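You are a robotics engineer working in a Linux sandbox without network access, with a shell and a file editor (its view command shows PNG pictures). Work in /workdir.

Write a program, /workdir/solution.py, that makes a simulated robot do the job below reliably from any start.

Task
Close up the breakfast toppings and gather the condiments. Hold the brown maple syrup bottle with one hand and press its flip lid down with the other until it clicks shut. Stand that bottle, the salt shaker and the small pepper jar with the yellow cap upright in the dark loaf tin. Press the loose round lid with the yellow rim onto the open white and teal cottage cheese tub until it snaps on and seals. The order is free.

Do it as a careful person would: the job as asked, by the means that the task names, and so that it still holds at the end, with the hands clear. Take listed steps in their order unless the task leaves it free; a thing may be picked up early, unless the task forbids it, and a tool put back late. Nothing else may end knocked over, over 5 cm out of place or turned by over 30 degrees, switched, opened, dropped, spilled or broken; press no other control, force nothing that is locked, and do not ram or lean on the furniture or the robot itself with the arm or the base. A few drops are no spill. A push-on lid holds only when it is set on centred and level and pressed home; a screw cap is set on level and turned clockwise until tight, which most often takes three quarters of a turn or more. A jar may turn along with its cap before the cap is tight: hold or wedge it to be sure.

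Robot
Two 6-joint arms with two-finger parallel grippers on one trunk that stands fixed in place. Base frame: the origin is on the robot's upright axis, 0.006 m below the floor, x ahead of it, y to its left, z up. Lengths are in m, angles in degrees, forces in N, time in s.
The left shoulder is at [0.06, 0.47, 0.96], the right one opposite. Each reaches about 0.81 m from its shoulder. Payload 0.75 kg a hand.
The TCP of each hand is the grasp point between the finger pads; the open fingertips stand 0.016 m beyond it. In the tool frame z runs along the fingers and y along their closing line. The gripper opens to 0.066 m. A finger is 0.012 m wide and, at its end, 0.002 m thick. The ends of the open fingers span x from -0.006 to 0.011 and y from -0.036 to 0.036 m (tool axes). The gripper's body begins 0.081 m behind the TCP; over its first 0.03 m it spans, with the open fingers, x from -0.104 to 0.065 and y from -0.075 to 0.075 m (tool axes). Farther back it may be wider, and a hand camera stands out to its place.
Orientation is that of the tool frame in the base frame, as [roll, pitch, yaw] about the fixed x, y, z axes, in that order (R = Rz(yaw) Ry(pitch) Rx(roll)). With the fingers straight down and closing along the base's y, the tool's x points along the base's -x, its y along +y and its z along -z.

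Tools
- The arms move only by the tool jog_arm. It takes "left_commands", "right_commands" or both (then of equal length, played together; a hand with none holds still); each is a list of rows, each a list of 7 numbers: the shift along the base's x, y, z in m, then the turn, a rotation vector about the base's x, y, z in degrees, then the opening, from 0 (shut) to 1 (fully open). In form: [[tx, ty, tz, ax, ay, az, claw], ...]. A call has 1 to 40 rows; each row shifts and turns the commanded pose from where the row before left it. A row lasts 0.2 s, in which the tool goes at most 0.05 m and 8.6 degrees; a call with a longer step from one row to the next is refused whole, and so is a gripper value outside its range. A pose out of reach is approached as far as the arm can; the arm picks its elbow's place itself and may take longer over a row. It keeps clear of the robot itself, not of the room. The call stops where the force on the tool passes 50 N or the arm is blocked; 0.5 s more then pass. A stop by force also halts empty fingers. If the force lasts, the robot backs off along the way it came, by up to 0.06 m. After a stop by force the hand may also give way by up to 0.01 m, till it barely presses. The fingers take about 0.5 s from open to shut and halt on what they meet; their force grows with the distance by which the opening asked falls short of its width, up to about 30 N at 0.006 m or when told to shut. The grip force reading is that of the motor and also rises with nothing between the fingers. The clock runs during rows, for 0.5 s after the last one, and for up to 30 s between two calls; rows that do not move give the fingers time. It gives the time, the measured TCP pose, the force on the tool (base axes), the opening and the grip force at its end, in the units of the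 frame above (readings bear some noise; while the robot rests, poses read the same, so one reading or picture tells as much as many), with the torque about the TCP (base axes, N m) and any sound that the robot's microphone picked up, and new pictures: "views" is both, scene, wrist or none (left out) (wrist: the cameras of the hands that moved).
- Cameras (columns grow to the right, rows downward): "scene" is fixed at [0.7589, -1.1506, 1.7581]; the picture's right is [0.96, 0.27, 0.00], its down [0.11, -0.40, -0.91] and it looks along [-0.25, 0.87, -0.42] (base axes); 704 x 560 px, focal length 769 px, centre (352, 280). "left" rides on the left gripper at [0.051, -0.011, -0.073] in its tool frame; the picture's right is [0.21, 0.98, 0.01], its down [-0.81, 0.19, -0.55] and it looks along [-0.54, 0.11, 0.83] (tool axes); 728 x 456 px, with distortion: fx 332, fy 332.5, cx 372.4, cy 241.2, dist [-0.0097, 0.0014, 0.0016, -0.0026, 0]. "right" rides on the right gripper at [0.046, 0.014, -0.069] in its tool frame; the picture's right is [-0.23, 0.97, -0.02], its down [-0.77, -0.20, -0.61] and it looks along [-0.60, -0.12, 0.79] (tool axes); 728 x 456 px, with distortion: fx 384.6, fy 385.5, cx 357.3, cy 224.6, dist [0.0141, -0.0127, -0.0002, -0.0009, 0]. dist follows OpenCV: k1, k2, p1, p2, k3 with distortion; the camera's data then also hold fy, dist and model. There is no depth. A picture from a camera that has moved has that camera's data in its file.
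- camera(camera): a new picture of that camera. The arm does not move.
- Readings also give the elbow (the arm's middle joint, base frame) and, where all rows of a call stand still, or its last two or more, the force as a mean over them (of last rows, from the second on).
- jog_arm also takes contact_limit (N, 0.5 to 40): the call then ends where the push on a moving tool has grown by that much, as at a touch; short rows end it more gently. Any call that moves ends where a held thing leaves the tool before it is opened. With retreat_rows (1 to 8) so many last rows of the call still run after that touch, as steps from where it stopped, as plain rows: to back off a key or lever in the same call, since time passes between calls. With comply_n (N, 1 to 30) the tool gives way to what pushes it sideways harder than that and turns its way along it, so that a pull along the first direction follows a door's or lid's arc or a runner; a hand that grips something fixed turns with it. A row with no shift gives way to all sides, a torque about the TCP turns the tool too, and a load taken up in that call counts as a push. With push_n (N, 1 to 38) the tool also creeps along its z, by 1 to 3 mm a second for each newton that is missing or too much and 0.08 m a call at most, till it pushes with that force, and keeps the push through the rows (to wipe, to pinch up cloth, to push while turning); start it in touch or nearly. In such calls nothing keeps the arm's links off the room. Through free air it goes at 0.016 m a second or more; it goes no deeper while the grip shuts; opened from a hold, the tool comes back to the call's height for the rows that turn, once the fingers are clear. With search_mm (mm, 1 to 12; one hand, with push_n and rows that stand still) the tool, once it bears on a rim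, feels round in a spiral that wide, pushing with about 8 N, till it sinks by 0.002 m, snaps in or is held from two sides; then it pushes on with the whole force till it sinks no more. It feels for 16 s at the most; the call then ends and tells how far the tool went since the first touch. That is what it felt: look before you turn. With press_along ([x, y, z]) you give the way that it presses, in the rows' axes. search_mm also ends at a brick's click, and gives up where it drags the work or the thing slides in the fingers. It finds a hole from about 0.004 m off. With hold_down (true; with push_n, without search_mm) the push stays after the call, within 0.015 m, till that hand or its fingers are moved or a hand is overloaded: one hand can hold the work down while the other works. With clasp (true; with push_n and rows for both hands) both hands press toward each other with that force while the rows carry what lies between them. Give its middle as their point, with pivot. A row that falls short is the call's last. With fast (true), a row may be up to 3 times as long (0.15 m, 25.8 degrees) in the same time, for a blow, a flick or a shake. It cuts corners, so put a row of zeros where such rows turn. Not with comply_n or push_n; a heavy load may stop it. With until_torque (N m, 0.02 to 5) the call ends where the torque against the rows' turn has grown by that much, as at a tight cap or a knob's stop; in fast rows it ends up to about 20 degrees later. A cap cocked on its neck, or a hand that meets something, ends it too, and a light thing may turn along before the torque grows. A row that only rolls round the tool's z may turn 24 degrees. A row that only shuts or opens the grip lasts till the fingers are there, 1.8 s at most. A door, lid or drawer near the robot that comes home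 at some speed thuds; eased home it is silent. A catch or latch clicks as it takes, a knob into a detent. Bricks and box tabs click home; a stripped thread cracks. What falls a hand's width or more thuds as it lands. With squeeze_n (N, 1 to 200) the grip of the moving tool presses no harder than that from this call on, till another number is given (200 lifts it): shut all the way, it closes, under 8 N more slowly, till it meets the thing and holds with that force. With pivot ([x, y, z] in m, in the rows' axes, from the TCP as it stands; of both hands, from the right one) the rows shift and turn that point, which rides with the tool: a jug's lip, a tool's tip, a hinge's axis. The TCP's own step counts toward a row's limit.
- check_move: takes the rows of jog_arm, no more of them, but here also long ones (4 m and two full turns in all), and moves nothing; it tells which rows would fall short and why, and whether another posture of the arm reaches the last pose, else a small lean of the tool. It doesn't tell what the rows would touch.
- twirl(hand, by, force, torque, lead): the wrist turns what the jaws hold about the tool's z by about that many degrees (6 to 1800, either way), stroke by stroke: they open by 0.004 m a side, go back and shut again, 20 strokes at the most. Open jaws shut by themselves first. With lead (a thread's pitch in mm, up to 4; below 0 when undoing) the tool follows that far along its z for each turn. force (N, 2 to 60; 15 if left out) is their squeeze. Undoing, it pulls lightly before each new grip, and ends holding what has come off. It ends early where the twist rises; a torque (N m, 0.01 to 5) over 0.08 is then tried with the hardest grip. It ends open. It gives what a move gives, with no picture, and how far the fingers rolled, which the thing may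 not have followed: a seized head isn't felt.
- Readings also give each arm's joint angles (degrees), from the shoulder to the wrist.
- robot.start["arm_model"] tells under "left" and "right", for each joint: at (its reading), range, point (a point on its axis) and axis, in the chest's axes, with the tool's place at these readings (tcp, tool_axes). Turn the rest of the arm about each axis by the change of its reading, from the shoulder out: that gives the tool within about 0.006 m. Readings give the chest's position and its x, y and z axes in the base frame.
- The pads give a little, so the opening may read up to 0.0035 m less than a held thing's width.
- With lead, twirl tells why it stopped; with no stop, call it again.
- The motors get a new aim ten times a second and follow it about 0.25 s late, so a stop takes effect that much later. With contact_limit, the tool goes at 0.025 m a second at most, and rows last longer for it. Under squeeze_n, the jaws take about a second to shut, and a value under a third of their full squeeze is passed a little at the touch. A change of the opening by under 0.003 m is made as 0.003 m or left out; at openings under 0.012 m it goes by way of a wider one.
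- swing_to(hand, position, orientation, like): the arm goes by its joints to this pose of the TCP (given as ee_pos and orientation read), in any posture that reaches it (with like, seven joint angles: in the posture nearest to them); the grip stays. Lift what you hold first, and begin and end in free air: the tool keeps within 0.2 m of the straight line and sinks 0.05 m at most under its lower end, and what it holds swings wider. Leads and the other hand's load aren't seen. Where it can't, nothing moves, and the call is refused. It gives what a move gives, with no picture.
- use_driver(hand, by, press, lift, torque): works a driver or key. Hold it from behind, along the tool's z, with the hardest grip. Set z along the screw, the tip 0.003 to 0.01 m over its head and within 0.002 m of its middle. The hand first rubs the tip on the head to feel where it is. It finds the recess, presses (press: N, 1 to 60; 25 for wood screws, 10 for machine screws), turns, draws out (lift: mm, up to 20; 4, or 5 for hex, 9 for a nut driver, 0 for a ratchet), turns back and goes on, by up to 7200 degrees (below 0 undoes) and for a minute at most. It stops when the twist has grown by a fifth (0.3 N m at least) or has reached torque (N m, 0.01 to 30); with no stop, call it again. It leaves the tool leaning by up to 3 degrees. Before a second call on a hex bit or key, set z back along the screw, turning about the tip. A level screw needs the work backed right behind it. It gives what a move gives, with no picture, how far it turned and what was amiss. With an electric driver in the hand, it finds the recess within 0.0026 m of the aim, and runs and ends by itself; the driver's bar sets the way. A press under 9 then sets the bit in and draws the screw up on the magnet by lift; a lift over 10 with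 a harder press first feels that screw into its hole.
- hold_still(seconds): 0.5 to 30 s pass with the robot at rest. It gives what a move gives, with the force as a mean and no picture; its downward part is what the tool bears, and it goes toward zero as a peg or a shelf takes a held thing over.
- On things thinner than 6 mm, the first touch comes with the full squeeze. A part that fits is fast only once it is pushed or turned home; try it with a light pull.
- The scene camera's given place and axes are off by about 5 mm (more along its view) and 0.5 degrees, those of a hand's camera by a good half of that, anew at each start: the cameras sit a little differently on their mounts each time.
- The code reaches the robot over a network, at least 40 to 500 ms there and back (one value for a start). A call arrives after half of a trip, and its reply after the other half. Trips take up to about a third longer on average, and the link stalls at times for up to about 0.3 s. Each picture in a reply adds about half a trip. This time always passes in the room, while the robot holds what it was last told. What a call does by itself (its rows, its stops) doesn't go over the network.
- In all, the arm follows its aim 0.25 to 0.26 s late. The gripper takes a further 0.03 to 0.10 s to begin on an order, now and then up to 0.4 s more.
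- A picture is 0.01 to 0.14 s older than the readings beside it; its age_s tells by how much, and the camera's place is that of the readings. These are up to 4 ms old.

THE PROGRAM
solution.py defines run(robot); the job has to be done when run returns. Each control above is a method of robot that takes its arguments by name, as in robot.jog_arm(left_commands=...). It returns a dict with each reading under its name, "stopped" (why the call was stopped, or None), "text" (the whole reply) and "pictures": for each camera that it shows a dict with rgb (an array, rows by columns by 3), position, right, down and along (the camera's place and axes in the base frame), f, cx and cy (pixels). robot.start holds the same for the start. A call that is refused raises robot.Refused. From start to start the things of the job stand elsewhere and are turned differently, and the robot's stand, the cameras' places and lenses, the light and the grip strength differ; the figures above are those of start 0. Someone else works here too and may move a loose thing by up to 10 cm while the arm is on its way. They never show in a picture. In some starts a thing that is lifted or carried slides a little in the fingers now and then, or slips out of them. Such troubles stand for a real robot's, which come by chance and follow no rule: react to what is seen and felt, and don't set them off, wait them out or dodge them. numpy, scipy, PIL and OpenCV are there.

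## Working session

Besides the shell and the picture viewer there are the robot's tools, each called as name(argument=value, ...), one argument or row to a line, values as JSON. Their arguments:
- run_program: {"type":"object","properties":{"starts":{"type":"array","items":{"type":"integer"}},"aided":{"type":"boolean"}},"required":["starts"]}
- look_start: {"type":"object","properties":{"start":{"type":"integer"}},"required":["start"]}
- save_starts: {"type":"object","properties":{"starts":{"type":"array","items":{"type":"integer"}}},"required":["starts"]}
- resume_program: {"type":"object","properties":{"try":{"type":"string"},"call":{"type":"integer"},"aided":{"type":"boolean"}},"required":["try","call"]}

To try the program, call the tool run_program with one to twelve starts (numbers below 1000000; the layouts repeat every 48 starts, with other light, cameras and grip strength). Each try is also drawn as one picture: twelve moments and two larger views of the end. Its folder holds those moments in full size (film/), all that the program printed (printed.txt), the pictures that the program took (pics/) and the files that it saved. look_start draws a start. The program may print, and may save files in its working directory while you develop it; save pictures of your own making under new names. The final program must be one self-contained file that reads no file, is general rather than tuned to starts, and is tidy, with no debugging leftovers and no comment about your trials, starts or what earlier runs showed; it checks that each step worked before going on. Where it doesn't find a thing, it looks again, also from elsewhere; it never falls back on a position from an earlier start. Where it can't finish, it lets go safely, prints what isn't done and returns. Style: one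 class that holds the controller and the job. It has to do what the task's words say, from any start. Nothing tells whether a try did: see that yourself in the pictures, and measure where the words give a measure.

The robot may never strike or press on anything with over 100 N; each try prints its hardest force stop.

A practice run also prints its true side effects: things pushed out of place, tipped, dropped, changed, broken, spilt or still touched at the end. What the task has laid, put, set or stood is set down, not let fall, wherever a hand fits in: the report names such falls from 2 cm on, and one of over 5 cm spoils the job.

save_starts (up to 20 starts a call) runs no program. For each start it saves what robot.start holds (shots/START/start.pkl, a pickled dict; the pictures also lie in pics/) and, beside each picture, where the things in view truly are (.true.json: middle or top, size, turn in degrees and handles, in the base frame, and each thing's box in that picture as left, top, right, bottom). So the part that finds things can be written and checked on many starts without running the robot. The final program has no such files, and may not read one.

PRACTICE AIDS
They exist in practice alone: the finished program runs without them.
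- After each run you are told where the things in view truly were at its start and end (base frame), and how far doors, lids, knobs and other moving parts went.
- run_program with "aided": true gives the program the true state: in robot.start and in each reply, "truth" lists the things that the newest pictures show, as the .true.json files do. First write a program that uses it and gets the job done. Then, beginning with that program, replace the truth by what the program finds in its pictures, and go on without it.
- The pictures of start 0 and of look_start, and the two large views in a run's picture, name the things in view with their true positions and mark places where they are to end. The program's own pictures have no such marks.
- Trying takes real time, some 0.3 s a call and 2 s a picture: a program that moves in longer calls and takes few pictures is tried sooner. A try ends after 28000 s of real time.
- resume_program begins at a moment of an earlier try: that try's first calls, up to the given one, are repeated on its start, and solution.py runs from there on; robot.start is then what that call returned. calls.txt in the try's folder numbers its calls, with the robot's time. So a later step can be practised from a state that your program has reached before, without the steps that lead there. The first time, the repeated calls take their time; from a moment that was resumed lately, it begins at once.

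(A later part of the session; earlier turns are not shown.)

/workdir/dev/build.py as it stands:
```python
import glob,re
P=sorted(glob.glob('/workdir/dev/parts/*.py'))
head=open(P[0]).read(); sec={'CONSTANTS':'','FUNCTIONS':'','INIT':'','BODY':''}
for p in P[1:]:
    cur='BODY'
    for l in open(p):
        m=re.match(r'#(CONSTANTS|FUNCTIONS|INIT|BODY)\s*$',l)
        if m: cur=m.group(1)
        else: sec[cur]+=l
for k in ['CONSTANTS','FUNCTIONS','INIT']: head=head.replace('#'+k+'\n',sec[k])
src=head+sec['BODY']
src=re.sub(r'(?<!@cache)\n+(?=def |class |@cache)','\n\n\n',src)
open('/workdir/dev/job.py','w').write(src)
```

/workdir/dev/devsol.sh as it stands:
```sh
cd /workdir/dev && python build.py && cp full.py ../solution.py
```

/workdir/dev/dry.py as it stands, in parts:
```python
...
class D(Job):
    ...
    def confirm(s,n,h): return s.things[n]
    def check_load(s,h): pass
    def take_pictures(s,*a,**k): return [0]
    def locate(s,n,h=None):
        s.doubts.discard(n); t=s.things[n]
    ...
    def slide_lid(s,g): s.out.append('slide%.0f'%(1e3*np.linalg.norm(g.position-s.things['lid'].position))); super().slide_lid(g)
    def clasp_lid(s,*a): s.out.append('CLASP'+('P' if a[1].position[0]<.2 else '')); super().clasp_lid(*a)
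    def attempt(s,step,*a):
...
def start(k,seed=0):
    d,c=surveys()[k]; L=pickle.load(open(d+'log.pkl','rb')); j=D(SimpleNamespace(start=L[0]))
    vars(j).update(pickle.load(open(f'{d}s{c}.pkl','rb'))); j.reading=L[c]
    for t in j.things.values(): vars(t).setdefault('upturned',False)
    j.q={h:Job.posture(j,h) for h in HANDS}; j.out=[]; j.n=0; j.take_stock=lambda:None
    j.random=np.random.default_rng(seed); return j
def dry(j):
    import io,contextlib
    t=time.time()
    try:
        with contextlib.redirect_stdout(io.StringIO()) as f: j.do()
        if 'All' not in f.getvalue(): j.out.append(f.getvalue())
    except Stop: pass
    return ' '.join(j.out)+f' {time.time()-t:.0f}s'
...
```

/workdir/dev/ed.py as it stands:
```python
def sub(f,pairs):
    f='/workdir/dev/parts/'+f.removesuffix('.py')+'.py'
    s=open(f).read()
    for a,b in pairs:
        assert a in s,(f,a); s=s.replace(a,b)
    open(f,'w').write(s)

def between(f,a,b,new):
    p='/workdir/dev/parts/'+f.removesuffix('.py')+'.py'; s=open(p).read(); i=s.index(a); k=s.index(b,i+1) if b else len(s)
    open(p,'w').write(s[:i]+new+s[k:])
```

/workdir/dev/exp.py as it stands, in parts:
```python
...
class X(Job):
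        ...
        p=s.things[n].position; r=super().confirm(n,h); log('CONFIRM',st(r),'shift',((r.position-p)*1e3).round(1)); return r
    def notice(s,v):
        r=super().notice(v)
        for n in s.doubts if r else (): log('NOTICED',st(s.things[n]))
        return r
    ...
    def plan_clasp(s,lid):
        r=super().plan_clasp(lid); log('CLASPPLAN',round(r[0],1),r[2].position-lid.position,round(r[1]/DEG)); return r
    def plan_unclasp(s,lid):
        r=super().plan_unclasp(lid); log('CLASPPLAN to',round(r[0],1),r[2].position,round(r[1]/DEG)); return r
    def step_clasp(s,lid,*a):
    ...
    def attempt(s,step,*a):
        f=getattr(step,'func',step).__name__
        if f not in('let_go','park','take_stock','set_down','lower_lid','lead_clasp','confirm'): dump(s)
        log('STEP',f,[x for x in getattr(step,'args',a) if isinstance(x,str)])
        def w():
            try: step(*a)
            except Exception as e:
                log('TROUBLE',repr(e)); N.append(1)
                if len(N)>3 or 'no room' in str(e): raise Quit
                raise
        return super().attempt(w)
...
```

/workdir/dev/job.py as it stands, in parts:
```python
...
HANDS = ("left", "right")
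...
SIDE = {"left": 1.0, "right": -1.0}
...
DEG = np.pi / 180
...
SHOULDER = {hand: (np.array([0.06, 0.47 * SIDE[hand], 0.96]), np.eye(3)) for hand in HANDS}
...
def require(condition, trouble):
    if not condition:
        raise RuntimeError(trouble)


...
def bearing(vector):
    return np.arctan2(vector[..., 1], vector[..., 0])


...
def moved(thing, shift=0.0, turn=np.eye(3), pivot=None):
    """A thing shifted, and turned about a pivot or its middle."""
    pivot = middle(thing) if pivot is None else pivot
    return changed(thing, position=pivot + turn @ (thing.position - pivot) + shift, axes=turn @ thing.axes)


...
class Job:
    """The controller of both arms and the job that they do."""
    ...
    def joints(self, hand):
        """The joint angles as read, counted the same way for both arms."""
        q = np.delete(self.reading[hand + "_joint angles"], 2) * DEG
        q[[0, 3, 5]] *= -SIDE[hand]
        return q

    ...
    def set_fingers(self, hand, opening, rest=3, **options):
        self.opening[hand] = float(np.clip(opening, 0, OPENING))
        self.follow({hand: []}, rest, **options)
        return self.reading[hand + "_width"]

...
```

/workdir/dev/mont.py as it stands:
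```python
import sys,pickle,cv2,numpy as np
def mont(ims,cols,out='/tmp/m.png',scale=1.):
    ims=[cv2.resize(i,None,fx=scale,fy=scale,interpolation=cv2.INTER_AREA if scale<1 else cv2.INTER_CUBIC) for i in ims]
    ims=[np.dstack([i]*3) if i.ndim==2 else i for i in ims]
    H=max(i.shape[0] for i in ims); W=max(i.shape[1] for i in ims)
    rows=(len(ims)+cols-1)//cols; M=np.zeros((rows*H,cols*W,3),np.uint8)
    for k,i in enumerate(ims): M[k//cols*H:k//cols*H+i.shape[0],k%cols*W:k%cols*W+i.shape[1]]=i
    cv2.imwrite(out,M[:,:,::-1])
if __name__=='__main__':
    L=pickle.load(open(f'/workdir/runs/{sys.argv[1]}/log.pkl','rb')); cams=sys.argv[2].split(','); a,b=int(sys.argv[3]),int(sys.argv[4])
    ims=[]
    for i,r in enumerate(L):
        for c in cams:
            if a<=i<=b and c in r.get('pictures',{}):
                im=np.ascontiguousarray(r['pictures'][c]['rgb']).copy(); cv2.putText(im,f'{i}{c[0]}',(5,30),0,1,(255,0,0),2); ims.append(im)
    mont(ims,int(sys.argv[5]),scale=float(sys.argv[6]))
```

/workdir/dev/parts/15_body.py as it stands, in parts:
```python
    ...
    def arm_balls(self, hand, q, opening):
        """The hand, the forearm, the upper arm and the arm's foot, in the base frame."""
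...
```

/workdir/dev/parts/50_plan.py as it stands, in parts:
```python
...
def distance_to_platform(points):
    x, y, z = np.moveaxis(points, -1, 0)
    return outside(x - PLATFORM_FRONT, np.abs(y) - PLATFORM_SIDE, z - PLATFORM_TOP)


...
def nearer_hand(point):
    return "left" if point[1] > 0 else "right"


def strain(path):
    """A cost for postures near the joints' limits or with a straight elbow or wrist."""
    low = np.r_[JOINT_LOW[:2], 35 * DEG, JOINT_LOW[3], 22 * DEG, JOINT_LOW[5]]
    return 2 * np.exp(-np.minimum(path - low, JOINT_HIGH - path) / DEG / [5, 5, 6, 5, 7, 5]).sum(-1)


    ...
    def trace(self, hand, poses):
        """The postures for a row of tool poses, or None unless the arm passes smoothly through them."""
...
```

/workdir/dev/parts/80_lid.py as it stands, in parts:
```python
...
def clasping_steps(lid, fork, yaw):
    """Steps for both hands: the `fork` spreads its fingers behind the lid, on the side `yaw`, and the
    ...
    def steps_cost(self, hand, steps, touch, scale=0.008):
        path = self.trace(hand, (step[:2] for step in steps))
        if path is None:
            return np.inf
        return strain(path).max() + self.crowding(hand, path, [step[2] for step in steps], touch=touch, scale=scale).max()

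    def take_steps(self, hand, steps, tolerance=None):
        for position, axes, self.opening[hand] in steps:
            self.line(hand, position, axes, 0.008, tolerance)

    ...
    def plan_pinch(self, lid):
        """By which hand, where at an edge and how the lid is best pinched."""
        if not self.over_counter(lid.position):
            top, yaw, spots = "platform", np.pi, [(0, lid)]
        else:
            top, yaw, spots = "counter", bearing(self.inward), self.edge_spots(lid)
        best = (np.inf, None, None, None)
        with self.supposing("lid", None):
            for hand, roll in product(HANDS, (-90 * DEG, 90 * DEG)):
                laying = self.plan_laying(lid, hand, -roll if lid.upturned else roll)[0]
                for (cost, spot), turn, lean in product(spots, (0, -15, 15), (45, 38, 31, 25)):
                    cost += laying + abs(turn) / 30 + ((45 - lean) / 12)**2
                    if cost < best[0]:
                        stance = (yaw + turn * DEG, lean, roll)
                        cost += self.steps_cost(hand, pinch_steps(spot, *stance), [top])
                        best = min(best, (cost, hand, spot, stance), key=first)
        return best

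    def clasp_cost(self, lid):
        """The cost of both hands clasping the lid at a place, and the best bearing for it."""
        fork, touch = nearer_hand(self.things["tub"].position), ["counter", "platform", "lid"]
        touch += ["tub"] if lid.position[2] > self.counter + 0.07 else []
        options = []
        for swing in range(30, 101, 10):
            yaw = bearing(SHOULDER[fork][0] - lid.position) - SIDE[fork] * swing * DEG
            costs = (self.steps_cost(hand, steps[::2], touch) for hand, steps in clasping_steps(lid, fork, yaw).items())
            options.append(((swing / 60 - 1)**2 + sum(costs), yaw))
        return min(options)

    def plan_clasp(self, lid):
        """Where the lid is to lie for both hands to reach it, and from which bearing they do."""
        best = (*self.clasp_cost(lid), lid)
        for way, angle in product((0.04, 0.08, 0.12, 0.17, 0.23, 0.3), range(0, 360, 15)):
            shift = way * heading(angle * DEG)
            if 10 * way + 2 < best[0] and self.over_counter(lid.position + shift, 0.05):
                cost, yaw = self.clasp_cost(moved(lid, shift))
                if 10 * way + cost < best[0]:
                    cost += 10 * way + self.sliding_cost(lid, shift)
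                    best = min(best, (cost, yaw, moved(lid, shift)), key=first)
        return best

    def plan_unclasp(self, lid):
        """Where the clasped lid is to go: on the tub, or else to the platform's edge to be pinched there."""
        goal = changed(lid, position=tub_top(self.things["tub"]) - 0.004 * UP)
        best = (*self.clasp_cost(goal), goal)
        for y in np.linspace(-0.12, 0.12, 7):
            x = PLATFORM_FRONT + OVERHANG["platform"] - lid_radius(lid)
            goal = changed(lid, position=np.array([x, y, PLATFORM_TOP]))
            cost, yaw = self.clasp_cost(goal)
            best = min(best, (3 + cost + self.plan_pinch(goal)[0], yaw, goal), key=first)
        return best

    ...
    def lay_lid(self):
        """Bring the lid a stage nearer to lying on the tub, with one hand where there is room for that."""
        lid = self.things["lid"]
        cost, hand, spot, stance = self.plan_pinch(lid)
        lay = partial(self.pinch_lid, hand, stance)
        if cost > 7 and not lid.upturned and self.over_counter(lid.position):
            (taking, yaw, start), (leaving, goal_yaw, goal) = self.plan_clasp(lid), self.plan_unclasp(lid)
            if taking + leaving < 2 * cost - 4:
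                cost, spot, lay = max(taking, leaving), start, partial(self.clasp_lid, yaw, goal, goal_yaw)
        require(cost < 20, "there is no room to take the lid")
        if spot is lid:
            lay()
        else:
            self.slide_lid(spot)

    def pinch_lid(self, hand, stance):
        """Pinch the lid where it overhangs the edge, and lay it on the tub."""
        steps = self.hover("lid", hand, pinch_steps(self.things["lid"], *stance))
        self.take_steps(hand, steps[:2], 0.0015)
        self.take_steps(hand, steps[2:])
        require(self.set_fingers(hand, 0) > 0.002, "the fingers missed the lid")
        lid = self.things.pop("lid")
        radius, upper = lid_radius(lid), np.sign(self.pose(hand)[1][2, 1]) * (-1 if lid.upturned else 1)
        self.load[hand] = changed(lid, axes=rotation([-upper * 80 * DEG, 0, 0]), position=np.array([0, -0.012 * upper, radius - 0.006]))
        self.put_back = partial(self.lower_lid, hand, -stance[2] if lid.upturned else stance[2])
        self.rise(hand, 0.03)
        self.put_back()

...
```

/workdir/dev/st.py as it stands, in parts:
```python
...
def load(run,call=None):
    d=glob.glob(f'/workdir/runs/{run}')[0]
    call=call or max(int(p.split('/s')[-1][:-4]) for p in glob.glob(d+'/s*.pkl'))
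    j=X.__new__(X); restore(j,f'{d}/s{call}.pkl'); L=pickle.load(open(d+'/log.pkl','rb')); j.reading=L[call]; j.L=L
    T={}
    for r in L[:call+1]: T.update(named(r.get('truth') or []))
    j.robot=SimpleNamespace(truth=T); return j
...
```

```bash
cd /workdir/dev && cp -r parts parts_bak5 && cat > /tmp/e.py <<'E'
from ed import *
sub('80_lid',[
("""                    cost += laying + abs(turn) / 30 + ((45 - lean) / 12)**2
""","""                    cost += laying + abs(turn) / 30 + ((45 - lean) / 12)**2
                    cost += self.failed_grips.count(("lid", hand, roll))**2
"""),
("""        self.take_steps(hand, steps[:2], 0.0015)
        self.take_steps(hand, steps[2:])
        require(self.set_fingers(hand, 0) > 0.002, "the fingers missed the lid")
""","""        self.failed_grips.append(("lid", hand, stance[2]))
        self.take_steps(hand, steps[:2], 0.0015)
        self.take_steps(hand, steps[2:])
        require(self.set_fingers(hand, 0) > 0.002, "the fingers missed the lid")
        self.failed_grips.pop()
"""),
])
E
python - <<'E'
import re
exec(open('/tmp/e.py').read())
t=open('dry.py').read()
if 'def notice' not in t:
    t=t.replace("    def check_load(s,h): pass\n","    def check_load(s,h): pass\n    def notice(s,v): return False\n"); open('dry.py','w').write(t)
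t=open('exp.py').read()
t=t.replace("'lead_clasp','confirm')","'lead_clasp','confirm','bring')"); open('exp.py','w').write(t)
E
python build.py; nproc; export OMP_NUM_THREADS=1 OPENBLAS_NUM_THREADS=1; time python dry.py 46 13 5 16 18 19 23 25 37 43 12
```

```text
2
46 sr1.6@-63 jl0.8@0 bl4.0S shut1.1 bl0.1@53 pinch13.5 slide120 pinch11.8 CLASPP TROUBLE(bring: the lid slipped out of the clasp) 21s
13 sl0.6@-62 jl0.6@0 bl5.5S shut1.3 bl0.1@62 pinch143.7 CLASP TROUBLE(bring: the lid slipped out of the clasp) 19s
5 sl2.4@-64 jl0.8@0 shut1.1 bl0.3@53 pinch6.2 slide66 pinch4.1 11s
16 sl1.7@-41 jl1.0@10 shut1.2 bl0.1@62 pinch7.2 slide80 pinch6.9 slide79 pinch4.8 13s
18 sl1.4@64 jl0.7@0 shut2.5 bl0.1@-64 pinch8.6 CLASPP TROUBLE(bring: the lid slipped out of the clasp) 9s
19 sl1.7@-65 jl1.2@0 shut1.1 bl0.1@54 pinch5.6 slide94 pinch3.0 11s
23 sr6.8S sl2.4@0 jl2.9@-63 br5.0S shut1.3 bl1.0@52 pinch8.2 slide120 pinch7.2 CLASPP TROUBLE(bring: the lid slipped out of the clasp) 26s
25 sr1.3@-53 jl1.2@11 shut1.9 bl0.1@64 pinch8.4 slide40 pinch7.3 CLASPP TROUBLE(bring: the lid slipped out of the clasp) 13s
37 sl0.8@-62 jl1.1@0 shut3.6 bl0.0@51 pinch14.9 CLASPP TROUBLE(bring: the lid slipped out of the clasp) 9s
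43 sl1.1@-63 jl1.2@0 shut1.5 bl0.1@63 pinch18.0 slide80 pinch16.2 CLASPP TROUBLE(bring: the lid slipped out of the clasp) 10s
12 sr1.8@42 jl1.1@-11 shut1.3 br0.1@-63 pinch31.3 slide40 pinch29.4 CLASPP TROUBLE(bring: the lid slipped out of the clasp) 11s
real	2m32.649s
user	2m32.218s
sys	0m0.162s
```

```bash
cd /workdir/dev && python - <<'E'
t=open('dry.py').read()
t=t.replace("""+('P' if a[1].position[0]<.2 else '')); super().clasp_lid(*a)""","""+('P' if a[1].position[0]<.2 else '')); s.w=.05; super().clasp_lid(*a); s.w=0""")
open('dry.py','w').write(t)
E
export OMP_NUM_THREADS=1 OPENBLAS_NUM_THREADS=1; (python dry.py $(seq 0 2 47) > /tmp/d0.txt 2>&1 &) ; python dry.py $(seq 1 2 47) > /tmp/d1.txt 2>&1; sleep 20; cat /tmp/d0.txt /tmp/d1.txt | sort -n | cut -c1-170
```

```text
0 sl4.1@48 jl1.2@-12 bl4.8S shut0.8 bl0.2@-71 pinch2.1 slide74 pinch0.0 12s
1 sl2.1@-69 jl1.6@0 bl3.4S shut0.8 bl0.2@58 pinch2.6 slide66 pinch0.2 16s
2 sl1.3@71 jl0.6@0 bl3.2S shut0.7 bl0.2@-59 pinch2.1 slide127 pinch0.0 14s
3 sl1.5@69 jl1.3@0 bl4.8S shut1.3 br0.4@-58 pinch2.4 slide41 pinch0.0 16s
4 sl2.6@70 jl0.9@0 shut1.0 bl0.2@-59 pinch2.9 slide89 pinch0.7 8s
5 sl2.4@-64 jl0.8@0 shut1.1 bl0.3@53 pinch6.2 slide66 pinch4.1 9s
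6 sl2.0@-70 jl1.3@0 bl3.8S shut0.7 bl1.6@70 pinch2.5 slide105 pinch0.1 12s
7 sl1.1@-71 jl0.6@0 shut2.5 bl0.2@59 pinch2.4 slide92 pinch0.0 8s
8 sl3.4@-48 jl1.5@12 bl4.5S shut0.8 bl0.7@71 pinch3.5 slide81 pinch0.2 13s
9 sr1.1@70 jr0.7@0 br10.8P shut0.7 br0.2@-58 pinch3.2 slide171 pinch0.2 25s
10 sl1.6@69 jl1.2@0 bl3.0S shut0.8 bl0.4@-69 pinch2.4 slide54 pinch0.1 16s
11 sr5.9@60 jr2.3@-12 br9.9P shut0.7 br1.4@-72 pinch4.4 slide222 pinch0.4 23s
12 sr1.8@42 jl1.1@-11 shut1.3 br0.1@-63 pinch31.3 slide40 pinch29.4 CLASPP pinch0.2 16s
13 sl0.6@-62 jl0.6@0 bl5.5S shut1.3 bl0.1@62 pinch143.7 CLASP 19s
14 sl1.0@-62 jl1.0@0 bl4.9S shut1.1 bl0.9@62 pinch63.5 CLASP 22s
15 sr1.4@72 jr0.6@0 br5.0S shut1.2 br0.2@-60 pinch2.2 slide62 pinch0.1 16s
16 sl1.7@-41 jl1.0@10 shut1.2 bl0.1@62 pinch7.2 slide80 pinch6.9 slide79 pinch4.8 13s
17 sl0.9@69 jl0.7@0 shut2.4 bl0.1@-69 pinch2.5 slide111 pinch0.1 9s
18 sl1.4@64 jl0.7@0 shut2.5 bl0.1@-64 pinch8.6 CLASPP pinch2.0 12s
19 sl1.7@-65 jl1.2@0 shut1.1 bl0.1@54 pinch5.6 slide94 pinch3.0 9s
20 sl3.9@0 jl3.9@-64 bl4.7S shut0.9 bl1.8@53 pinch3.3 slide23 pinch0.6 16s
21 sl4.4@48 jl1.9@-12 br6.9S shut0.8 bl1.0@-72 pinch2.5 slide122 pinch0.3 18s
22 sl0.6@63 jl0.6@0 shut3.5 bl0.2@-52 pinch96.9 CLASP 12s
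23 sr6.8S sl2.4@0 jl2.9@-63 br5.0S shut1.3 bl1.0@52 pinch8.2 slide120 pinch7.2 CLASPP pinch0.1 29s
24 sl3.0@46 jl1.1@-12 bl3.2S shut0.8 bl0.2@-70 pinch2.2 slide111 pinch0.2 13s
25 sr1.3@-53 jl1.2@11 shut1.9 bl0.1@64 pinch8.4 slide40 pinch7.3 CLASPP TROUBLE(bring: the clasp is out of reach) 13s
26 sl2.3@62 jl1.1@0 bl5.5S shut1.0 bl0.4@-51 pinch14.1 CLASP 17s
27 sl0.7@-62 jl0.8@0 shut1.5 bl0.1@52 pinch25.2 slide40 pinch24.7 CLASP 15s
28 sl0.9@-70 jl0.5@0 bl2.8S shut0.7 bl0.1@59 pinch2.2 slide99 pinch0.2 17s
29 sl1.2@-70 jl1.4@0 shut1.4 bl0.6@58 pinch2.6 slide143 pinch0.0 9s
30 sr1.2@-70 jr2.7@0 br10.2P shut0.7 br1.3@70 pinch2.8 slide121 pinch0.3 30s
31 sl1.0@64 jl0.6@0 bl4.3S shut1.0 bl0.1@-53 pinch3.5 slide66 pinch1.3 16s
32 sl2.7@61 jl1.3@0 shut1.9 bl0.4@-51 pinch15.5 slide40 pinch13.5 CLASPP pinch0.1 14s
33 sl0.5@70 jl0.4@0 bl3.8S shut0.8 bl0.2@-59 pinch2.2 slide66 pinch0.2 16s
34 sl1.1@71 jr2.4@0 shut1.0 br2.2@-71 pinch2.3 slide94 pinch0.1 9s
35 sl3.0@-42 jl1.6@63 shut1.4 bl0.7@10 pinch5.6 slide90 pinch2.1 11s
36 sr1.3@72 jr0.8@0 br9.9P shut0.7 br0.2@-60 pinch2.7 slide74 pinch0.3 23s
37 sl0.8@-62 jl1.1@0 shut3.6 bl0.0@51 pinch14.9 CLASPP pinch0.2 14s
38 sl0.7@64 jl0.8@0 bl4.1S shut1.0 bl0.1@-53 pinch3.9 slide65 pinch1.7 19s
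39 sl3.8@72 jl1.3@0 bl4.6S shut1.0 bl0.5@-60 pinch2.2 slide77 pinch0.1 17s
40 sl2.0@52 jr1.1@-10 br5.2S shut1.3 br0.2@-63 pinch16.0 slide300 pinch7.7 CLASPP pinch0.1 28s
41 sl1.1@69 jl1.4@0 shut1.4 bl0.2@-57 pinch2.1 slide87 pinch0.1 9s
42 sl2.9@-46 jl2.4@11 bl5.3S shut0.8 bl0.4@69 pinch3.5 slide28 pinch0.3 23s
43 sl1.1@-63 jl1.2@0 shut1.5 bl0.1@63 pinch18.0 slide80 pinch16.2 CLASPP pinch0.2 16s
45 sl0.9@63 jl2.3@0 shut2.0 bl0.1@-63 pinch7.5 slide40 pinch6.9 slide88 pinch4.5 15s
47 sl1.4@70 jl1.7@0 shut2.1 bl0.8@-70 pinch2.8 slide53 pinch0.0 10s
```

```bash
cd /workdir/dev && tail -2 /tmp/d0.txt; export OMP_NUM_THREADS=1 OPENBLAS_NUM_THREADS=1; cat > /tmp/t.py <<'E'
import sys; sys.path.insert(0,'/workdir/dev')
from dry import *
class E(D):
    def clasp_lid(s,yaw,goal,gy):
        print('clasp',s.things['lid'].position,yaw/DEG,goal.position,gy/DEG,s.counter,file=sys.stderr); super().clasp_lid(yaw,goal,gy)
    def step_clasp(s,fork,holds,goal,yaw):
        print(goal.round(3),round(yaw/DEG),{h:(s.q[h]/DEG).round() for h in HANDS},file=sys.stderr); super().step_clasp(fork,holds,goal,yaw)
j=start(25); j.__class__=E; print(dry(j))
E
python /tmp/t.py 2>&1 | cut -c1-200; grep -h "CLASPPLAN\|PINCHPLAN" ../runs/062_start25/dev.txt
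```

```text
42 sl2.9@-46 jl2.4@11 bl5.3S shut0.8 bl0.4@69 pinch3.5 slide28 pinch0.3 23s
44 sl2.2@0 jl3.0@64 bl4.3S shut1.0 bl1.3@-53 pinch6.7 slide179 pinch2.6 22s
clasp [ 0.3253 -0.2066  0.827 ] -75.20169828863527 [0.1634 0.     0.833 ] -2.408464855717128 0.8270342447633144
[ 0.325 -0.205  0.831] -75 {'left': array([-67.,  54.,  49.,  -9.,  37., -76.]), 'right': array([ 28.,  11., 123.,  25.,  45.,  86.])}
[ 0.325 -0.205  0.833] -75 {'left': array([-67.,  54.,  50.,  -9.,  37., -76.]), 'right': array([ 28.,  10., 123.,  25.,  45.,  86.])}
[ 0.325 -0.205  0.836] -75 {'left': array([-67.,  54.,  49.,  -9.,  37., -76.]), 'right': array([ 28.,  10., 123.,  25.,  45.,  86.])}
[ 0.325 -0.205  0.838] -75 {'left': array([-67.,  54.,  49.,  -9.,  37., -76.]), 'right': array([ 28.,  10., 122.,  25.,  46.,  86.])}
[ 0.325 -0.205  0.85 ] -75 {'left': array([-67.,  54.,  49.,  -9.,  38., -76.]), 'right': array([ 28.,   9., 122.,  25.,  46.,  87.])}
[ 0.325 -0.205  0.861] -75 {'left': array([-67.,  53.,  48.,  -8.,  39., -77.]), 'right': array([ 28.,   8., 122.,  24.,  48.,  88.])}
[ 0.32  -0.198  0.861] -73 {'left': array([-67.,  53.,  47.,  -8.,  41., -77.]), 'right': array([ 28.,   6., 121.,  23.,  50.,  89.])}
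[ 0.315 -0.192  0.861] -71 {'left': array([-68.,  50.,  52.,  -5.,  38., -81.]), 'right': array([ 30.,   7., 120.,  23.,  51.,  88.])}
[ 0.31  -0.186  0.861] -69 {'left': array([-68.,  48.,  56.,  -2.,  36., -86.]), 'right': array([ 31.,   7., 119.,  23.,  51.,  87.])}
[ 0.305 -0.18   0.861] -66 {'left': array([-69.,  46.,  60.,   1.,  34., -91.]), 'right': array([ 32.,   8., 119.,  23.,  52.,  87.])}
[ 0.3   -0.174  0.861] -64 {'left': array([-70.,  44.,  63.,   5.,  33., -97.]), 'right': array([ 33.,   8., 118.,  23.,  52.,  86.])}
[ 0.295 -0.167  0.861] -62 {'left': array([ -71.,   43.,   66.,    9.,   32., -103.]), 'right': array([ 34.,   9., 117.,  23.,  53.,  85.])}
[ 0.291 -0.161  0.861] -60 {'left': array([ -72.,   41.,   69.,   13.,   31., -109.]), 'right': array([ 36.,   9., 116.,  22.,  53.,  84.])}
[ 0.286 -0.155  0.861] -58 {'left': array([ -73.,   40.,   71.,   17.,   31., -115.]), 'right': array([ 37.,  10., 115.,  22.,  54.,  83.])}
[ 0.281 -0.149  0.861] -55 {'left': array([ -74.,   39.,   73.,   21.,   31., -121.]), 'right': array([ 38.,  11., 115.,  22.,  55.,  82.])}
[ 0.276 -0.143  0.861] -53 {'left': array([ -75.,   38.,   75.,   25.,   31., -127.]), 'right': array([ 39.,  11., 114.,  22.,  55.,  82.])}
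[ 0.271 -0.136  0.861] -51 {'left': array([ -76.,   37.,   77.,   29.,   32., -133.]), 'right': array([ 40.,  12., 112.,  22.,  56.,  81.])}
[ 0.266 -0.13   0.861] -49 {'left': array([ -77.,   36.,   78.,   32.,   33., -138.]), 'right': array([ 41.,  13., 111.,  22.,  56.,  80.])}
[ 0.261 -0.124  0.861] -47 {'left': array([ -78.,   35.,   80.,   35.,   34., -143.]), 'right': array([ 43.,  13., 110.,  21.,  57.,  79.])}
[ 0.256 -0.118  0.861] -44 {'left': array([ -79.,   35.,   81.,   37.,   35., -148.]), 'right': array([ 44.,  14., 109.,  21.,  58.,  79.])}
[ 0.251 -0.112  0.861] -42 {'left': array([ -80.,   34.,   82.,   40.,   36., -152.]), 'right': array([ 45.,  15., 108.,  21.,  59.,  78.])}
[ 0.247 -0.105  0.861] -40 {'left': array([ -81.,   33.,   83.,   41.,   38., -157.]), 'right': array([ 46.,  16., 107.,  21.,  59.,  77.])}
[ 0.242 -0.099  0.861] -38 {'left': array([ -82.,   33.,   84.,   43.,   39., -160.]), 'right': array([ 47.,  17., 105.,  21.,  60.,  76.])}
[ 0.237 -0.093  0.861] -35 {'left': array([ -83.,   32.,   85.,   44.,   41., -164.]), 'right': array([ 48.,  18., 104.,  21.,  61.,  76.])}
[ 0.232 -0.087  0.861] -33 {'left': array([ -84.,   32.,   86.,   45.,   43., -167.]), 'right': array([ 50.,  19., 102.,  20.,  62.,  75.])}
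sr1.3@-53 jl1.2@11 shut1.9 bl0.1@64 pinch8.4 slide40 pinch7.3 CLASPP TROUBLE(bring: the clasp is out of reach) 13s
PINCHPLAN 6.4 right [ 0.2731 -0.0049  0.827 ] [ -2.55  38.   -90.  ]
PINCHPLAN 2.2 right [ 0.2726 -0.0051  0.827 ] [ -2.55  38.   -90.  ]
```

```bash
cd /workdir/dev && cat off.py rec.py st.py | head -120; cat chk.py
```

```text
"offline: rebuild a job from the survey of a recorded run"
import glob,os,pickle,time,sys
from job import *
from kin import named
from mont import mont
np.set_printoptions(precision=4,suppress=True,linewidth=200)
def surveys():
    d={}
    for p in sorted(glob.glob('/workdir/runs/*/log.pkl')):
        n,s=p.split('/')[-2].split('_start')
        if 18<=int(n)<=21 and 'survey' in open(p.replace('log.pkl','dev.txt')).read(3000): d.setdefault(int(s),p)
    return dict(sorted(d.items()))
def rebuild(s,fresh=False):
    p=surveys()[s] if isinstance(s,int) else f'/workdir/runs/{s}/log.pkl'
    L=pickle.load(open(p,'rb')); j=Job(SimpleNamespace(start=L[0])); T={}
    for r in L[:22]:
        j.reading=r; T.update(named(r.get('truth') or []))
        j.views+=[j.make_view(*item) for item in r.get("pictures",{}).items()]
    c=p.replace('log.pkl','cal.npy')
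    if fresh or not os.path.exists(c): j.calibrate_anew(); np.save(c,j.errors)
    else:
        j.errors=np.load(c)
        for v in j.views: v.position,v.axes=j.camera_pose(v,j.errors)
        j.shoulder={h:j.true_shoulder(h,j.errors) for h in HANDS}
    for v in j.views: v.free=j.free_range(v)
    c=p.replace("log.pkl","map.pkl")
    if fresh or not os.path.exists(c): j.map_counter(); pickle.dump((j.grey,j.clutter,j.inward,j.edge),open(c,"wb"))
    j.grey,j.clutter,j.inward,j.edge=pickle.load(open(c,"rb"))
    return j,T
if __name__=='__main__':
    for s in [int(a) for a in sys.argv[1:]] or surveys():
        t=time.time(); j,T=rebuild(s,True)
        n={c:sum(c in(a.camera,b.camera) for a,b,*_ in j.ties) for c in UNKNOWNS}
        print(s,'dz %.1f'%((j.counter-T['dairy tub']['foot_top_z'][0])*1e3),n,(j.errors[:6]/DEG).round(1),(j.errors[20:26]/DEG).round(1),'%.0fs'%(time.time()-t),flush=True)
def found(s,fresh=False):
    j,T=rebuild(s); c=surveys()[s].replace('log.pkl','things.pkl')
    if fresh or not os.path.exists(c): j.find_things(); pickle.dump(j.things,open(c,'wb'))
    j.things=pickle.load(open(c,'rb')); return j,T
"dev harness: records every call, logs to a file, keeps state for resumes"
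import os
os.environ['OMP_NUM_THREADS']=os.environ['OPENBLAS_NUM_THREADS']='1'
import pickle,sys,time,traceback,numpy as np,cv2
from kin import named
cv2.setNumThreads(1)
np.set_printoptions(precision=4,suppress=True,linewidth=200,legacy='1.25')
LOG=None
def log(*a):
    global LOG
    if LOG is None: LOG=open('dev.txt','w')
    print(*a,file=LOG,flush=True)
class Rec:
    def __init__(s,robot):
        s._r=robot; s.start=robot.start; s.Refused=robot.Refused; s.L=[]; s.keep(robot.start); s.truth=named(robot.start.get('truth') or [])
    def keep(s,r):
        s.L.append({**r,'pictures':{c:{k:v for k,v in p.items() if k!='rgb'} for c,p in (r.get('pictures') or {}).items()}})
    def __getattr__(s,n):
        f=getattr(s._r,n)
        def g(**kw):
            r=f(**kw); s.keep({**r,'call':(n,kw)}); new=named(r.get('truth') or [])
            hs=[h for h in('left','right') if h+'_commands' in kw or kw.get('hand')==h]
            x=[l for l in r['text'].split('\n') if not l.startswith(('left_','right_','chest','time','head pan','taken')) and 'joints allow' not in l]
            who=[f.name for f in traceback.extract_stack()[-8:-1] if f.name not in('run','<module>','follow','move','g','w')]
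            if n!='camera': log(f'  #{len(s.L)-1}',r.get('time_s'),'/'.join(who[-3:]),*[f"{h[0]}{len(kw.get(h+'_commands',[]))} {r[h+'_ee_pos']} F{r[h+'_contact_force']} w{r[h+'_width']} {r[h+'_grasp_force']}" for h in hs],r['stopped'] or '',x or '')
            for k,t in new.items():
                o=s.truth.get(k)
                if o and 'centre' in t and k!='jarlid' and (abs(t['now']-o['now'])>2 if 'now' in t else np.abs(np.subtract(t['centre'],o['centre'])).max()>.0015 or abs(t.get('tilt',0)-o.get('tilt',0))>1):
                    log('      TRUE',k,t['centre'],'by',(np.subtract(t['centre'],o['centre'])*1e3).round(),'tilt',t.get('tilt'),'yaw',t.get('yaw'),t.get('now',''))
            s.truth.update(new)
            return r
        return g
    def save(s): pickle.dump(s.L,open('log.pkl','wb'))
def dump(j,name=None):
    n=len(j.robot.L)-1
    d={k:v for k,v in vars(j).items() if k not in('robot','views','ties','reading') and not callable(v)}; pickle.dump(d,open(f'{name or "s%d"%n}.pkl','wb')); log('STATE at call',n,'cpu',round(time.process_time()))
def restore(j,path):
    vars(j).update(pickle.load(open(path,'rb')))
    vars(j).setdefault('failed_grips',[])
    vars(j).setdefault('crept',set(('left','right')))
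    for t in [*j.things.values(),*j.load.values()]:
        if t: vars(t).setdefault('upturned',False)
"offline: load a dumped state"
from exp import *
from mont import mont
from ov import overlay
import rec,glob
rec.LOG=sys.stdout
def load(run,call=None):
    d=glob.glob(f'/workdir/runs/{run}')[0]
    call=call or max(int(p.split('/s')[-1][:-4]) for p in glob.glob(d+'/s*.pkl'))
    j=X.__new__(X); restore(j,f'{d}/s{call}.pkl'); L=pickle.load(open(d+'/log.pkl','rb')); j.reading=L[call]; j.L=L
    T={}
    for r in L[:call+1]: T.update(named(r.get('truth') or []))
    j.robot=SimpleNamespace(truth=T); return j
def views_at(j,run,call):
    d=glob.glob(f'/workdir/runs/{run}')[0]; out=[]; keep=j.reading
    for c,p in j.L[call]['pictures'].items():
        files=sorted(glob.glob(f'{d}/pics/*_{c}.png'),key=lambda f:int(f.split('/')[-1].split('_')[0]))
        later=sum(c in r['pictures'] for r in j.L[call+1:]); j.reading=j.L[call]
        out.append(j.make_view(c,{**p,'rgb':cv2.imread(files[-1-later])[:,:,::-1]}))
    j.reading=keep; return out
import re
def states(run): return sorted(int(p.split('/s')[-1][:-4]) for p in glob.glob(f'/workdir/runs/{run}/s[0-9]*.pkl'))
def surveyed(run):
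    "state after take_stock with its views; truth as at the start"
    c=states(run)[0]; j=load(run,c); j.views=[v for k in range(c+1) for v in views_at(j,run,k)]; T={}
    for r in j.L[::-1]: T.update(named(r.get('truth') or []))
    j.T=T; return j
def why(j,hand,q,opening,load=None,touch=()):
    "nearest gaps by obstacle"
    balls=j.arm_balls(hand,q,opening)[:-4]
    if load: balls=np.vstack([balls,np.pad(skin(carried(load,forward(j.shoulder[hand],q))),((0,0),(0,1)))])
    p,r=balls[:,:3],balls[:,3]; x,y,z=p.T
    g={n:distance_to(t,p) for n,t in j.things.items()}
    if 'bottle' in j.things and j.things['bottle'].flap>.5: g['flap']=distance_to_flap(j.things['bottle'],p)
    g['counter']=outside(j.edge-p@j.inward,z-j.counter); g['platform']=outside(x-PLATFORM_FRONT,np.abs(y)-PLATFORM_SIDE,z-PLATFORM_TOP)
    g['clutter']=np.min([outside(on_map(l,p),z-j.counter-h) for h,l in j.clutter_gaps.items()],0)
    for n in touch:
        if n in g: g[n][:2*len(FINGER)]=1
    return sorted((round(float((v-r).min()*1e3)),n,int((v-r).argmin())) for n,v in g.items())[:3]
"summary of runs: snap, last true lid vs tub, steps"
import sys,glob,re
for d in sorted(glob.glob('/workdir/runs/'+sys.argv[1]),key=lambda p:int(p.split('start')[-1])):
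    T=open(d+'/dev.txt').read(); lid=re.findall(r'TRUE tublid (\[.*?\]).*tilt (\S+)',T)
    steps=re.findall(r'^STEP (\w+)',T,re.M)
    ab={'carry':'c','shut_bottle':'B','lay_lid':'l','seal_tub':'s','locate':'L','stand_up':'U','review':'r'}
    print(d.split('/')[-1],'snap',T.count('heard: snap'),'thud',T.count('thud'),'slid',T.count('SLID'),lid[-1:] ,''.join(ab.get(s,'') for s in steps),[round(float(x),1) for x in re.findall(r'INSPECT lid.*?tilt(\S+)',T)],[t[:50] for t in re.findall(r'TROUBLE \w+\(.(.*)',T)],re.findall(r'NOTICED (\w+)',T))
```

```bash
cd /workdir/dev && export OMP_NUM_THREADS=1 OPENBLAS_NUM_THREADS=1; cat > /tmp/t2.py <<'E'
import sys; sys.path.insert(0,'/workdir/dev')
from off import *
for p in sorted(glob.glob('/workdir/runs/0[56]*/log.pkl')):
    L=pickle.load(open(p,'rb'))
    if 'left' not in L[0].get('pictures',{}) or 'right' not in L[0]['pictures']: continue
    j=Job(SimpleNamespace(start=L[0])); best=(1,); hits=[]
    for i,r in enumerate(L):
        j.reading=r
        if 'left_joint angles' not in r: continue
        for h in HANDS:
            b=j.arm_balls(h,j.joints(h),r[h+'_width'])[:HAND_BALLS]; g=distance_to_platform(b[:,:3])-b[:,3]
            g[:42]=1
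            best=min(best,(g.min(),i,h,int(g.argmin())))
            if g.min()<.02 and ('out of reach' in r['text'] or 'blocked' in (r['stopped'] or '')): hits.append((i,round(g.min()*1e3,1)))
    if best[0]<.016: print(p.split('/')[-2],round(best[0]*1e3,1),best[1:],hits)
E
python /tmp/t2.py
```

```text
053_start37 6.8 (191, 'right', 54) [(191, np.float64(6.8)), (216, np.float64(16.2)), (230, np.float64(12.3))]
060_start16 9.8 (152, 'right', 48) []
061_start23 10.7 (197, 'right', 48) []
062_start25 14.2 (131, 'right', 54) []
062_start38 14.0 (150, 'right', 54) []
063_start1000 7.3 (160, 'right', 54) []
063_start1003 10.8 (66, 'right', 42) []
063_start1004 9.2 (158, 'right', 48) []
063_start1005 11.1 (136, 'right', 48) []
```

```bash
cd /workdir/dev && grep -n -B7 -A1 "TROUBLE" ../runs/063_start1006/dev.txt | cut -c1-420 | head -30; ls ../runs/063_start1006/*.pkl | head -20; grep -h "#191 \|#216 \|#230 " ../runs/053_start37/dev.txt | cut -c1-400
```

```text
245-  #159 410.7 confirm/confirm/take_pictures r1 [0.2034, -0.063, 0.8874] F[0.7, 3.1, 5.2] w0.0659 0.2  
246-CONFIRM lid [ 0.2691 -0.089   0.8184] yaw0 tilt0.0 fit0.70/0.71 s2.6 shift [-2.3  1.6  0. ]
247-  #160 412.8 pinch_lid/take_steps/line r6 [0.2133, -0.0605, 0.8573] F[-1.1, 0.8, 5.8] w0.0598 0.1  
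248-  #161 414.0 take_steps/line/settle r3 [0.2164, -0.0606, 0.8575] F[-0.8, -3.5, 3.4] w0.0598 0.0  
249-  #162 415.1 take_steps/line/settle r3 [0.2182, -0.0615, 0.8579] F[0.1, 4.6, 4.0] w0.0598 0.1  
250-  #163 416.3 take_steps/line/settle r3 [0.2165, -0.0575, 0.8614] F[-1.3, -12.6, 0.7] w0.0598 0.0  
251-  #164 417.7 pinch_lid/take_steps/line r6 [0.2274, -0.0615, 0.8421] F[-0.5, 3.1, 5.8] w0.0598 0.0  ["right hand out of reach, approached as far as the arm can: row 4 (row 4: the arm would meet the robot's body; short by 0.008 m and 0.0 degrees)"]
252:TROUBLE RuntimeError('a move fell short: out of reach')
253-STEP let_go ['right']
--
268-PINCHPLAN 4.2 right [ 0.2721 -0.092   0.8184] [ -1.45  31.   -90.  ]
269-  #173 443.3 pinch_lid/hover/go r35 [0.2022, -0.0652, 0.8851] F[0.2, -0.2, 5.5] w0.0659 0.1  
270-  #174 444.1 confirm/confirm/take_pictures r1 [0.2022, -0.0652, 0.8848] F[-0.4, 0.8, 4.7] w0.0659 0.1  
271-CONFIRM lid [ 0.2698 -0.0892  0.8184] yaw0 tilt0.0 fit0.68/0.71 s2.6 shift [-2.2  2.8  0. ]
272-  #175 446.2 pinch_lid/take_steps/line r6 [0.2151, -0.0606, 0.8596] F[-3.8, -9.5, 2.9] w0.0598 0.0  
273-  #176 447.4 take_steps/line/settle r3 [0.2167, -0.0612, 0.8585] F[-3.3, -11.6, 3.0] w0.0598 0.0  
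274-  #177 448.7 pinch_lid/take_steps/line r6 [0.229, -0.0606, 0.8379] F[-3.1, -10.4, 4.4] w0.0598 0.2  ["right hand out of reach, approached as far as the arm can: row 4 (row 4: the arm would meet the robot's body; short by 0.006 m and 0.0 degrees)"]
275:TROUBLE RuntimeError('a move fell short: out of reach')
276-STEP let_go ['right']
--
291-PINCHPLAN 4.2 right [ 0.2717 -0.0892  0.8184] [ -1.45  31.   -90.  ]
292-  #186 467.6 pinch_lid/hover/go r17 [0.2053, -0.0603, 0.8871] F[-1.0, 0.9, 4.5] w0.0659 0.0  
293-  #187 468.3 confirm/confirm/take_pictures r1 [0.205, -0.0604, 0.8869] F[-0.1, 0.4, 4.5] w0.0659 0.1  
294-CONFIRM lid [ 0.2693 -0.0889  0.8184] yaw0 tilt0.0 fit0.74/0.71 s2.6 shift [-2.4  0.3  0. ]
295-  #188 470.5 pinch_lid/take_steps/line r6 [0.2148, -0.0605, 0.8587] F[-1.3, 2.7, 4.9] w0.0598 0.1  
296-  #189 471.7 take_steps/line/settle r3 [0.2169, -0.0612, 0.8589] F[-0.9, 1.4, 5.6] w0.0598 0.1  
297-  #190 473.1 pinch_lid/take_steps/line r6 [0.2257, -0.061, 0.8426] F[-1.4, -1.8, 5.3] w0.0598 0.0  ["right hand out of reach, approached as far as the arm can: row 4 (row 4: the arm would meet the robot's body; short by 0.009 m and 0.0 degrees)"]
298:TROUBLE RuntimeError('a move fell short: out of reach')
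299-STEP let_go ['right']
--
../runs/063_start1006/log.pkl
../runs/063_start1006/s108.pkl
../runs/063_start1006/s129.pkl
../runs/063_start1006/s144.pkl
../runs/063_start1006/s157.pkl
../runs/063_start1006/s168.pkl
../runs/063_start1006/s172.pkl
../runs/063_start1006/s181.pkl
../runs/063_start1006/s185.pkl
../runs/063_start1006/s194.pkl
../runs/063_start1006/s198.pkl
../runs/063_start1006/s203.pkl
../runs/063_start1006/s21.pkl
../runs/063_start1006/s44.pkl
../runs/063_start1006/s64.pkl
../runs/063_start1006/s85.pkl
  #191 502.3 take_steps/line/settle r3 [0.2665, -0.3624, 0.816] F[15.9, 8.5, -2.5] w0.0645 0.1  ["right hand out of reach, approached as far as the arm can: row 1 (row 1: the arm would meet the robot's body; short by 0.009 m and 1.0 degrees)"]
  #216 567.6 pinch_lid/take_steps/line r6 [0.2589, -0.3649, 0.8205] F[-0.7, 2.3, 12.4] w0.0651 0.1  ["right hand out of reach, approached as far as the arm can: row 4 (row 4: the arm would meet the robot's body; short by 0.004 m and 0.0 degrees)"]
  #230 604.6 take_steps/line/settle r3 [0.2615, -0.367, 0.816] F[3.0, 0.7, 10.6] w0.0651 0.1  ["right hand out of reach, approached as far as the arm can: row 1 (row 1: the arm would meet the robot's body; short by 0.004 m and 1.0 degrees)"]
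```

```bash
cd /workdir/dev && export OMP_NUM_THREADS=1 OPENBLAS_NUM_THREADS=1; sed -i 's/g\[:42\]=1/g[np.r_[0:9,21:30]]=1/; s/best\[0\]<.016/best[0]<.012/' /tmp/t2.py; python /tmp/t2.py | sed 's/np.float64//g'
```

```text
053_start37 3.2 (216, 'right', 17) [(191, (6.8)), (216, (3.2)), (230, (5.0))]
057_start37 11.6 (165, 'left', 11) [(164, (12.4))]
060_start16 9.8 (152, 'right', 48) []
060_start5 2.6 (138, 'right', 14) []
061_start18 0.2 (140, 'right', 14) []
061_start19 3.8 (122, 'right', 14) []
061_start23 10.7 (197, 'right', 48) []
062_start25 1.8 (128, 'right', 14) []
063_start1000 7.3 (160, 'right', 54) []
063_start1003 10.8 (66, 'right', 42) [(174, (15.0))]
063_start1004 8.5 (157, 'right', 15) []
063_start1005 11.1 (136, 'right', 48) []
063_start1006 -4.7 (179, 'right', 14) [(164, (0.7)), (177, (-3.7)), (190, (0.3)), (203, (1.2))]
063_start1021 8.1 (249, 'left', 9) [(248, (11.3))]
```

```bash
cd /workdir/dev && cat > /tmp/e.py <<'E'
from ed import *
between('80_lid','    def clasp_cost(self, lid):','    def plan_clasp(self, lid):','''    def leading_cost(self, fork, start, start_yaw, goal, goal_yaw):
        """The arms' strain while they lead the clasped lid from one place to another."""
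        stages = [clasping_steps(moved(start, part * (goal.position - start.position)), fork,
                                 start_yaw + part * (goal_yaw - start_yaw)) for part in np.linspace(0, 1, 7)]
        paths = [self.trace(hand, (stage[hand][1][:2] for stage in stages)) for hand in HANDS]
        return max(np.inf if path is None else strain(path[1:-1]).max() for path in paths)

    def clasp_cost(self, lid, origin=None):
        """The cost of both hands clasping the lid at a place, and the best bearing for it.

        `origin` is the place and the bearing from which they bring it there.
        """
        fork, touch = nearer_hand(self.things["tub"].position), ["counter", "platform", "lid"]
        touch += ["tub"] if lid.position[2] > self.counter + 0.07 else []
        options = []
        for swing in range(30, 101, 10):
            yaw = bearing(SHOULDER[fork][0] - lid.position) - SIDE[fork] * swing * DEG
            cost = (swing / 60 - 1)**2 + (self.leading_cost(fork, *origin, lid, yaw) / 2 if origin else 0)
            for hand, steps in clasping_steps(lid, fork, yaw).items():
                cost += self.steps_cost(hand, steps[::2], touch)
            options.append((cost, yaw))
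        return min(options)

''')
sub('80_lid',[
('''    def plan_unclasp(self, lid):
''','''    def plan_unclasp(self, lid, lid_yaw):
'''),
('best = (*self.clasp_cost(goal), goal)','best = (*self.clasp_cost(goal, (lid, lid_yaw)), goal)'),
('cost, yaw = self.clasp_cost(goal)','cost, yaw = self.clasp_cost(goal, (lid, lid_yaw))'),
('''            (taking, yaw, start), (leaving, goal_yaw, goal) = self.plan_clasp(lid), self.plan_unclasp(lid)
''','''            taking, yaw, start = self.plan_clasp(lid)
            leaving, goal_yaw, goal = self.plan_unclasp(start, yaw)
'''),
])
t=open('exp.py').read()
t=t.replace("def plan_unclasp(s,lid):\n        r=super().plan_unclasp(lid)","def plan_unclasp(s,*a):\n        r=super().plan_unclasp(*a)"); open('exp.py','w').write(t)
E
cat ed.py; PYTHONPATH=. python /tmp/e.py && python build.py; export OMP_NUM_THREADS=1 OPENBLAS_NUM_THREADS=1; (python dry.py 12 13 14 18 22 23 25 > /tmp/d0.txt 2>&1 &) ; python dry.py 26 27 32 37 40 43 46 > /tmp/d1.txt 2>&1; sleep 10; cat /tmp/d0.txt /tmp/d1.txt | sort -n | cut -c1-170
```

```text
def sub(f,pairs):
    f='/workdir/dev/parts/'+f.removesuffix('.py')+'.py'
    s=open(f).read()
    for a,b in pairs:
        assert a in s,(f,a); s=s.replace(a,b)
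    open(f,'w').write(s)

def between(f,a,b,new):
    p='/workdir/dev/parts/'+f.removesuffix('.py')+'.py'; s=open(p).read(); i=s.index(a); k=s.index(b,i+1) if b else len(s)
    open(p,'w').write(s[:i]+new+s[k:])
12 sr1.8@42 jl1.1@-11 shut1.3 br0.1@-63 pinch31.3 slide40 pinch29.4 CLASPP pinch0.2 18s
13 sl0.6@-62 jl0.6@0 bl5.5S shut1.3 bl0.1@62 pinch143.7 CLASP 21s
14 sl1.0@-62 jl1.0@0 bl4.9S shut1.1 bl0.9@62 pinch63.5 CLASP 22s
18 sl1.4@64 jl0.7@0 shut2.5 bl0.1@-64 pinch8.6 CLASPP pinch2.0 13s
22 sl0.6@63 jl0.6@0 shut3.5 bl0.2@-52 pinch96.9 CLASP 14s
23 sr6.8S sl2.4@0 jl2.9@-63 br5.0S shut1.3 bl1.0@52 pinch8.2 slide120 pinch7.2 CLASPP pinch0.1 31s
26 sl2.3@62 jl1.1@0 bl5.5S shut1.0 bl0.4@-51 pinch14.1 CLASP 20s
27 sl0.7@-62 jl0.8@0 shut1.5 bl0.1@52 pinch25.2 slide40 pinch24.7 CLASP 14s
32 sl2.7@61 jl1.3@0 shut1.9 bl0.4@-51 pinch15.5 slide40 pinch13.5 CLASPP pinch0.1 14s
37 sl0.8@-62 jl1.1@0 shut3.6 bl0.0@51 pinch14.9 CLASPP pinch0.2 13s
40 sl2.0@52 jr1.1@-10 br5.2S shut1.3 br0.2@-63 pinch16.0 slide300 pinch7.7 CLASPP pinch0.1 26s
43 sl1.1@-63 jl1.2@0 shut1.5 bl0.1@63 pinch18.0 slide80 pinch16.2 CLASPP pinch0.2 15s
46 sr1.6@-63 jl0.8@0 bl4.0S shut1.1 bl0.1@53 pinch13.5 slide120 pinch11.8 CLASPP pinch0.7 21s
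```

```bash
cd /workdir/dev && tail -1 /tmp/d0.txt; sh devsol.sh; cat full.py
```

```text
25 sr1.3@-53 jl1.2@11 shut1.9 bl0.1@64 pinch8.4 slide40 pinch7.3 CLASPP pinch1.7 17s
import sys
sys.path.insert(0,'/workdir/dev')
from exp import go_on as run
```

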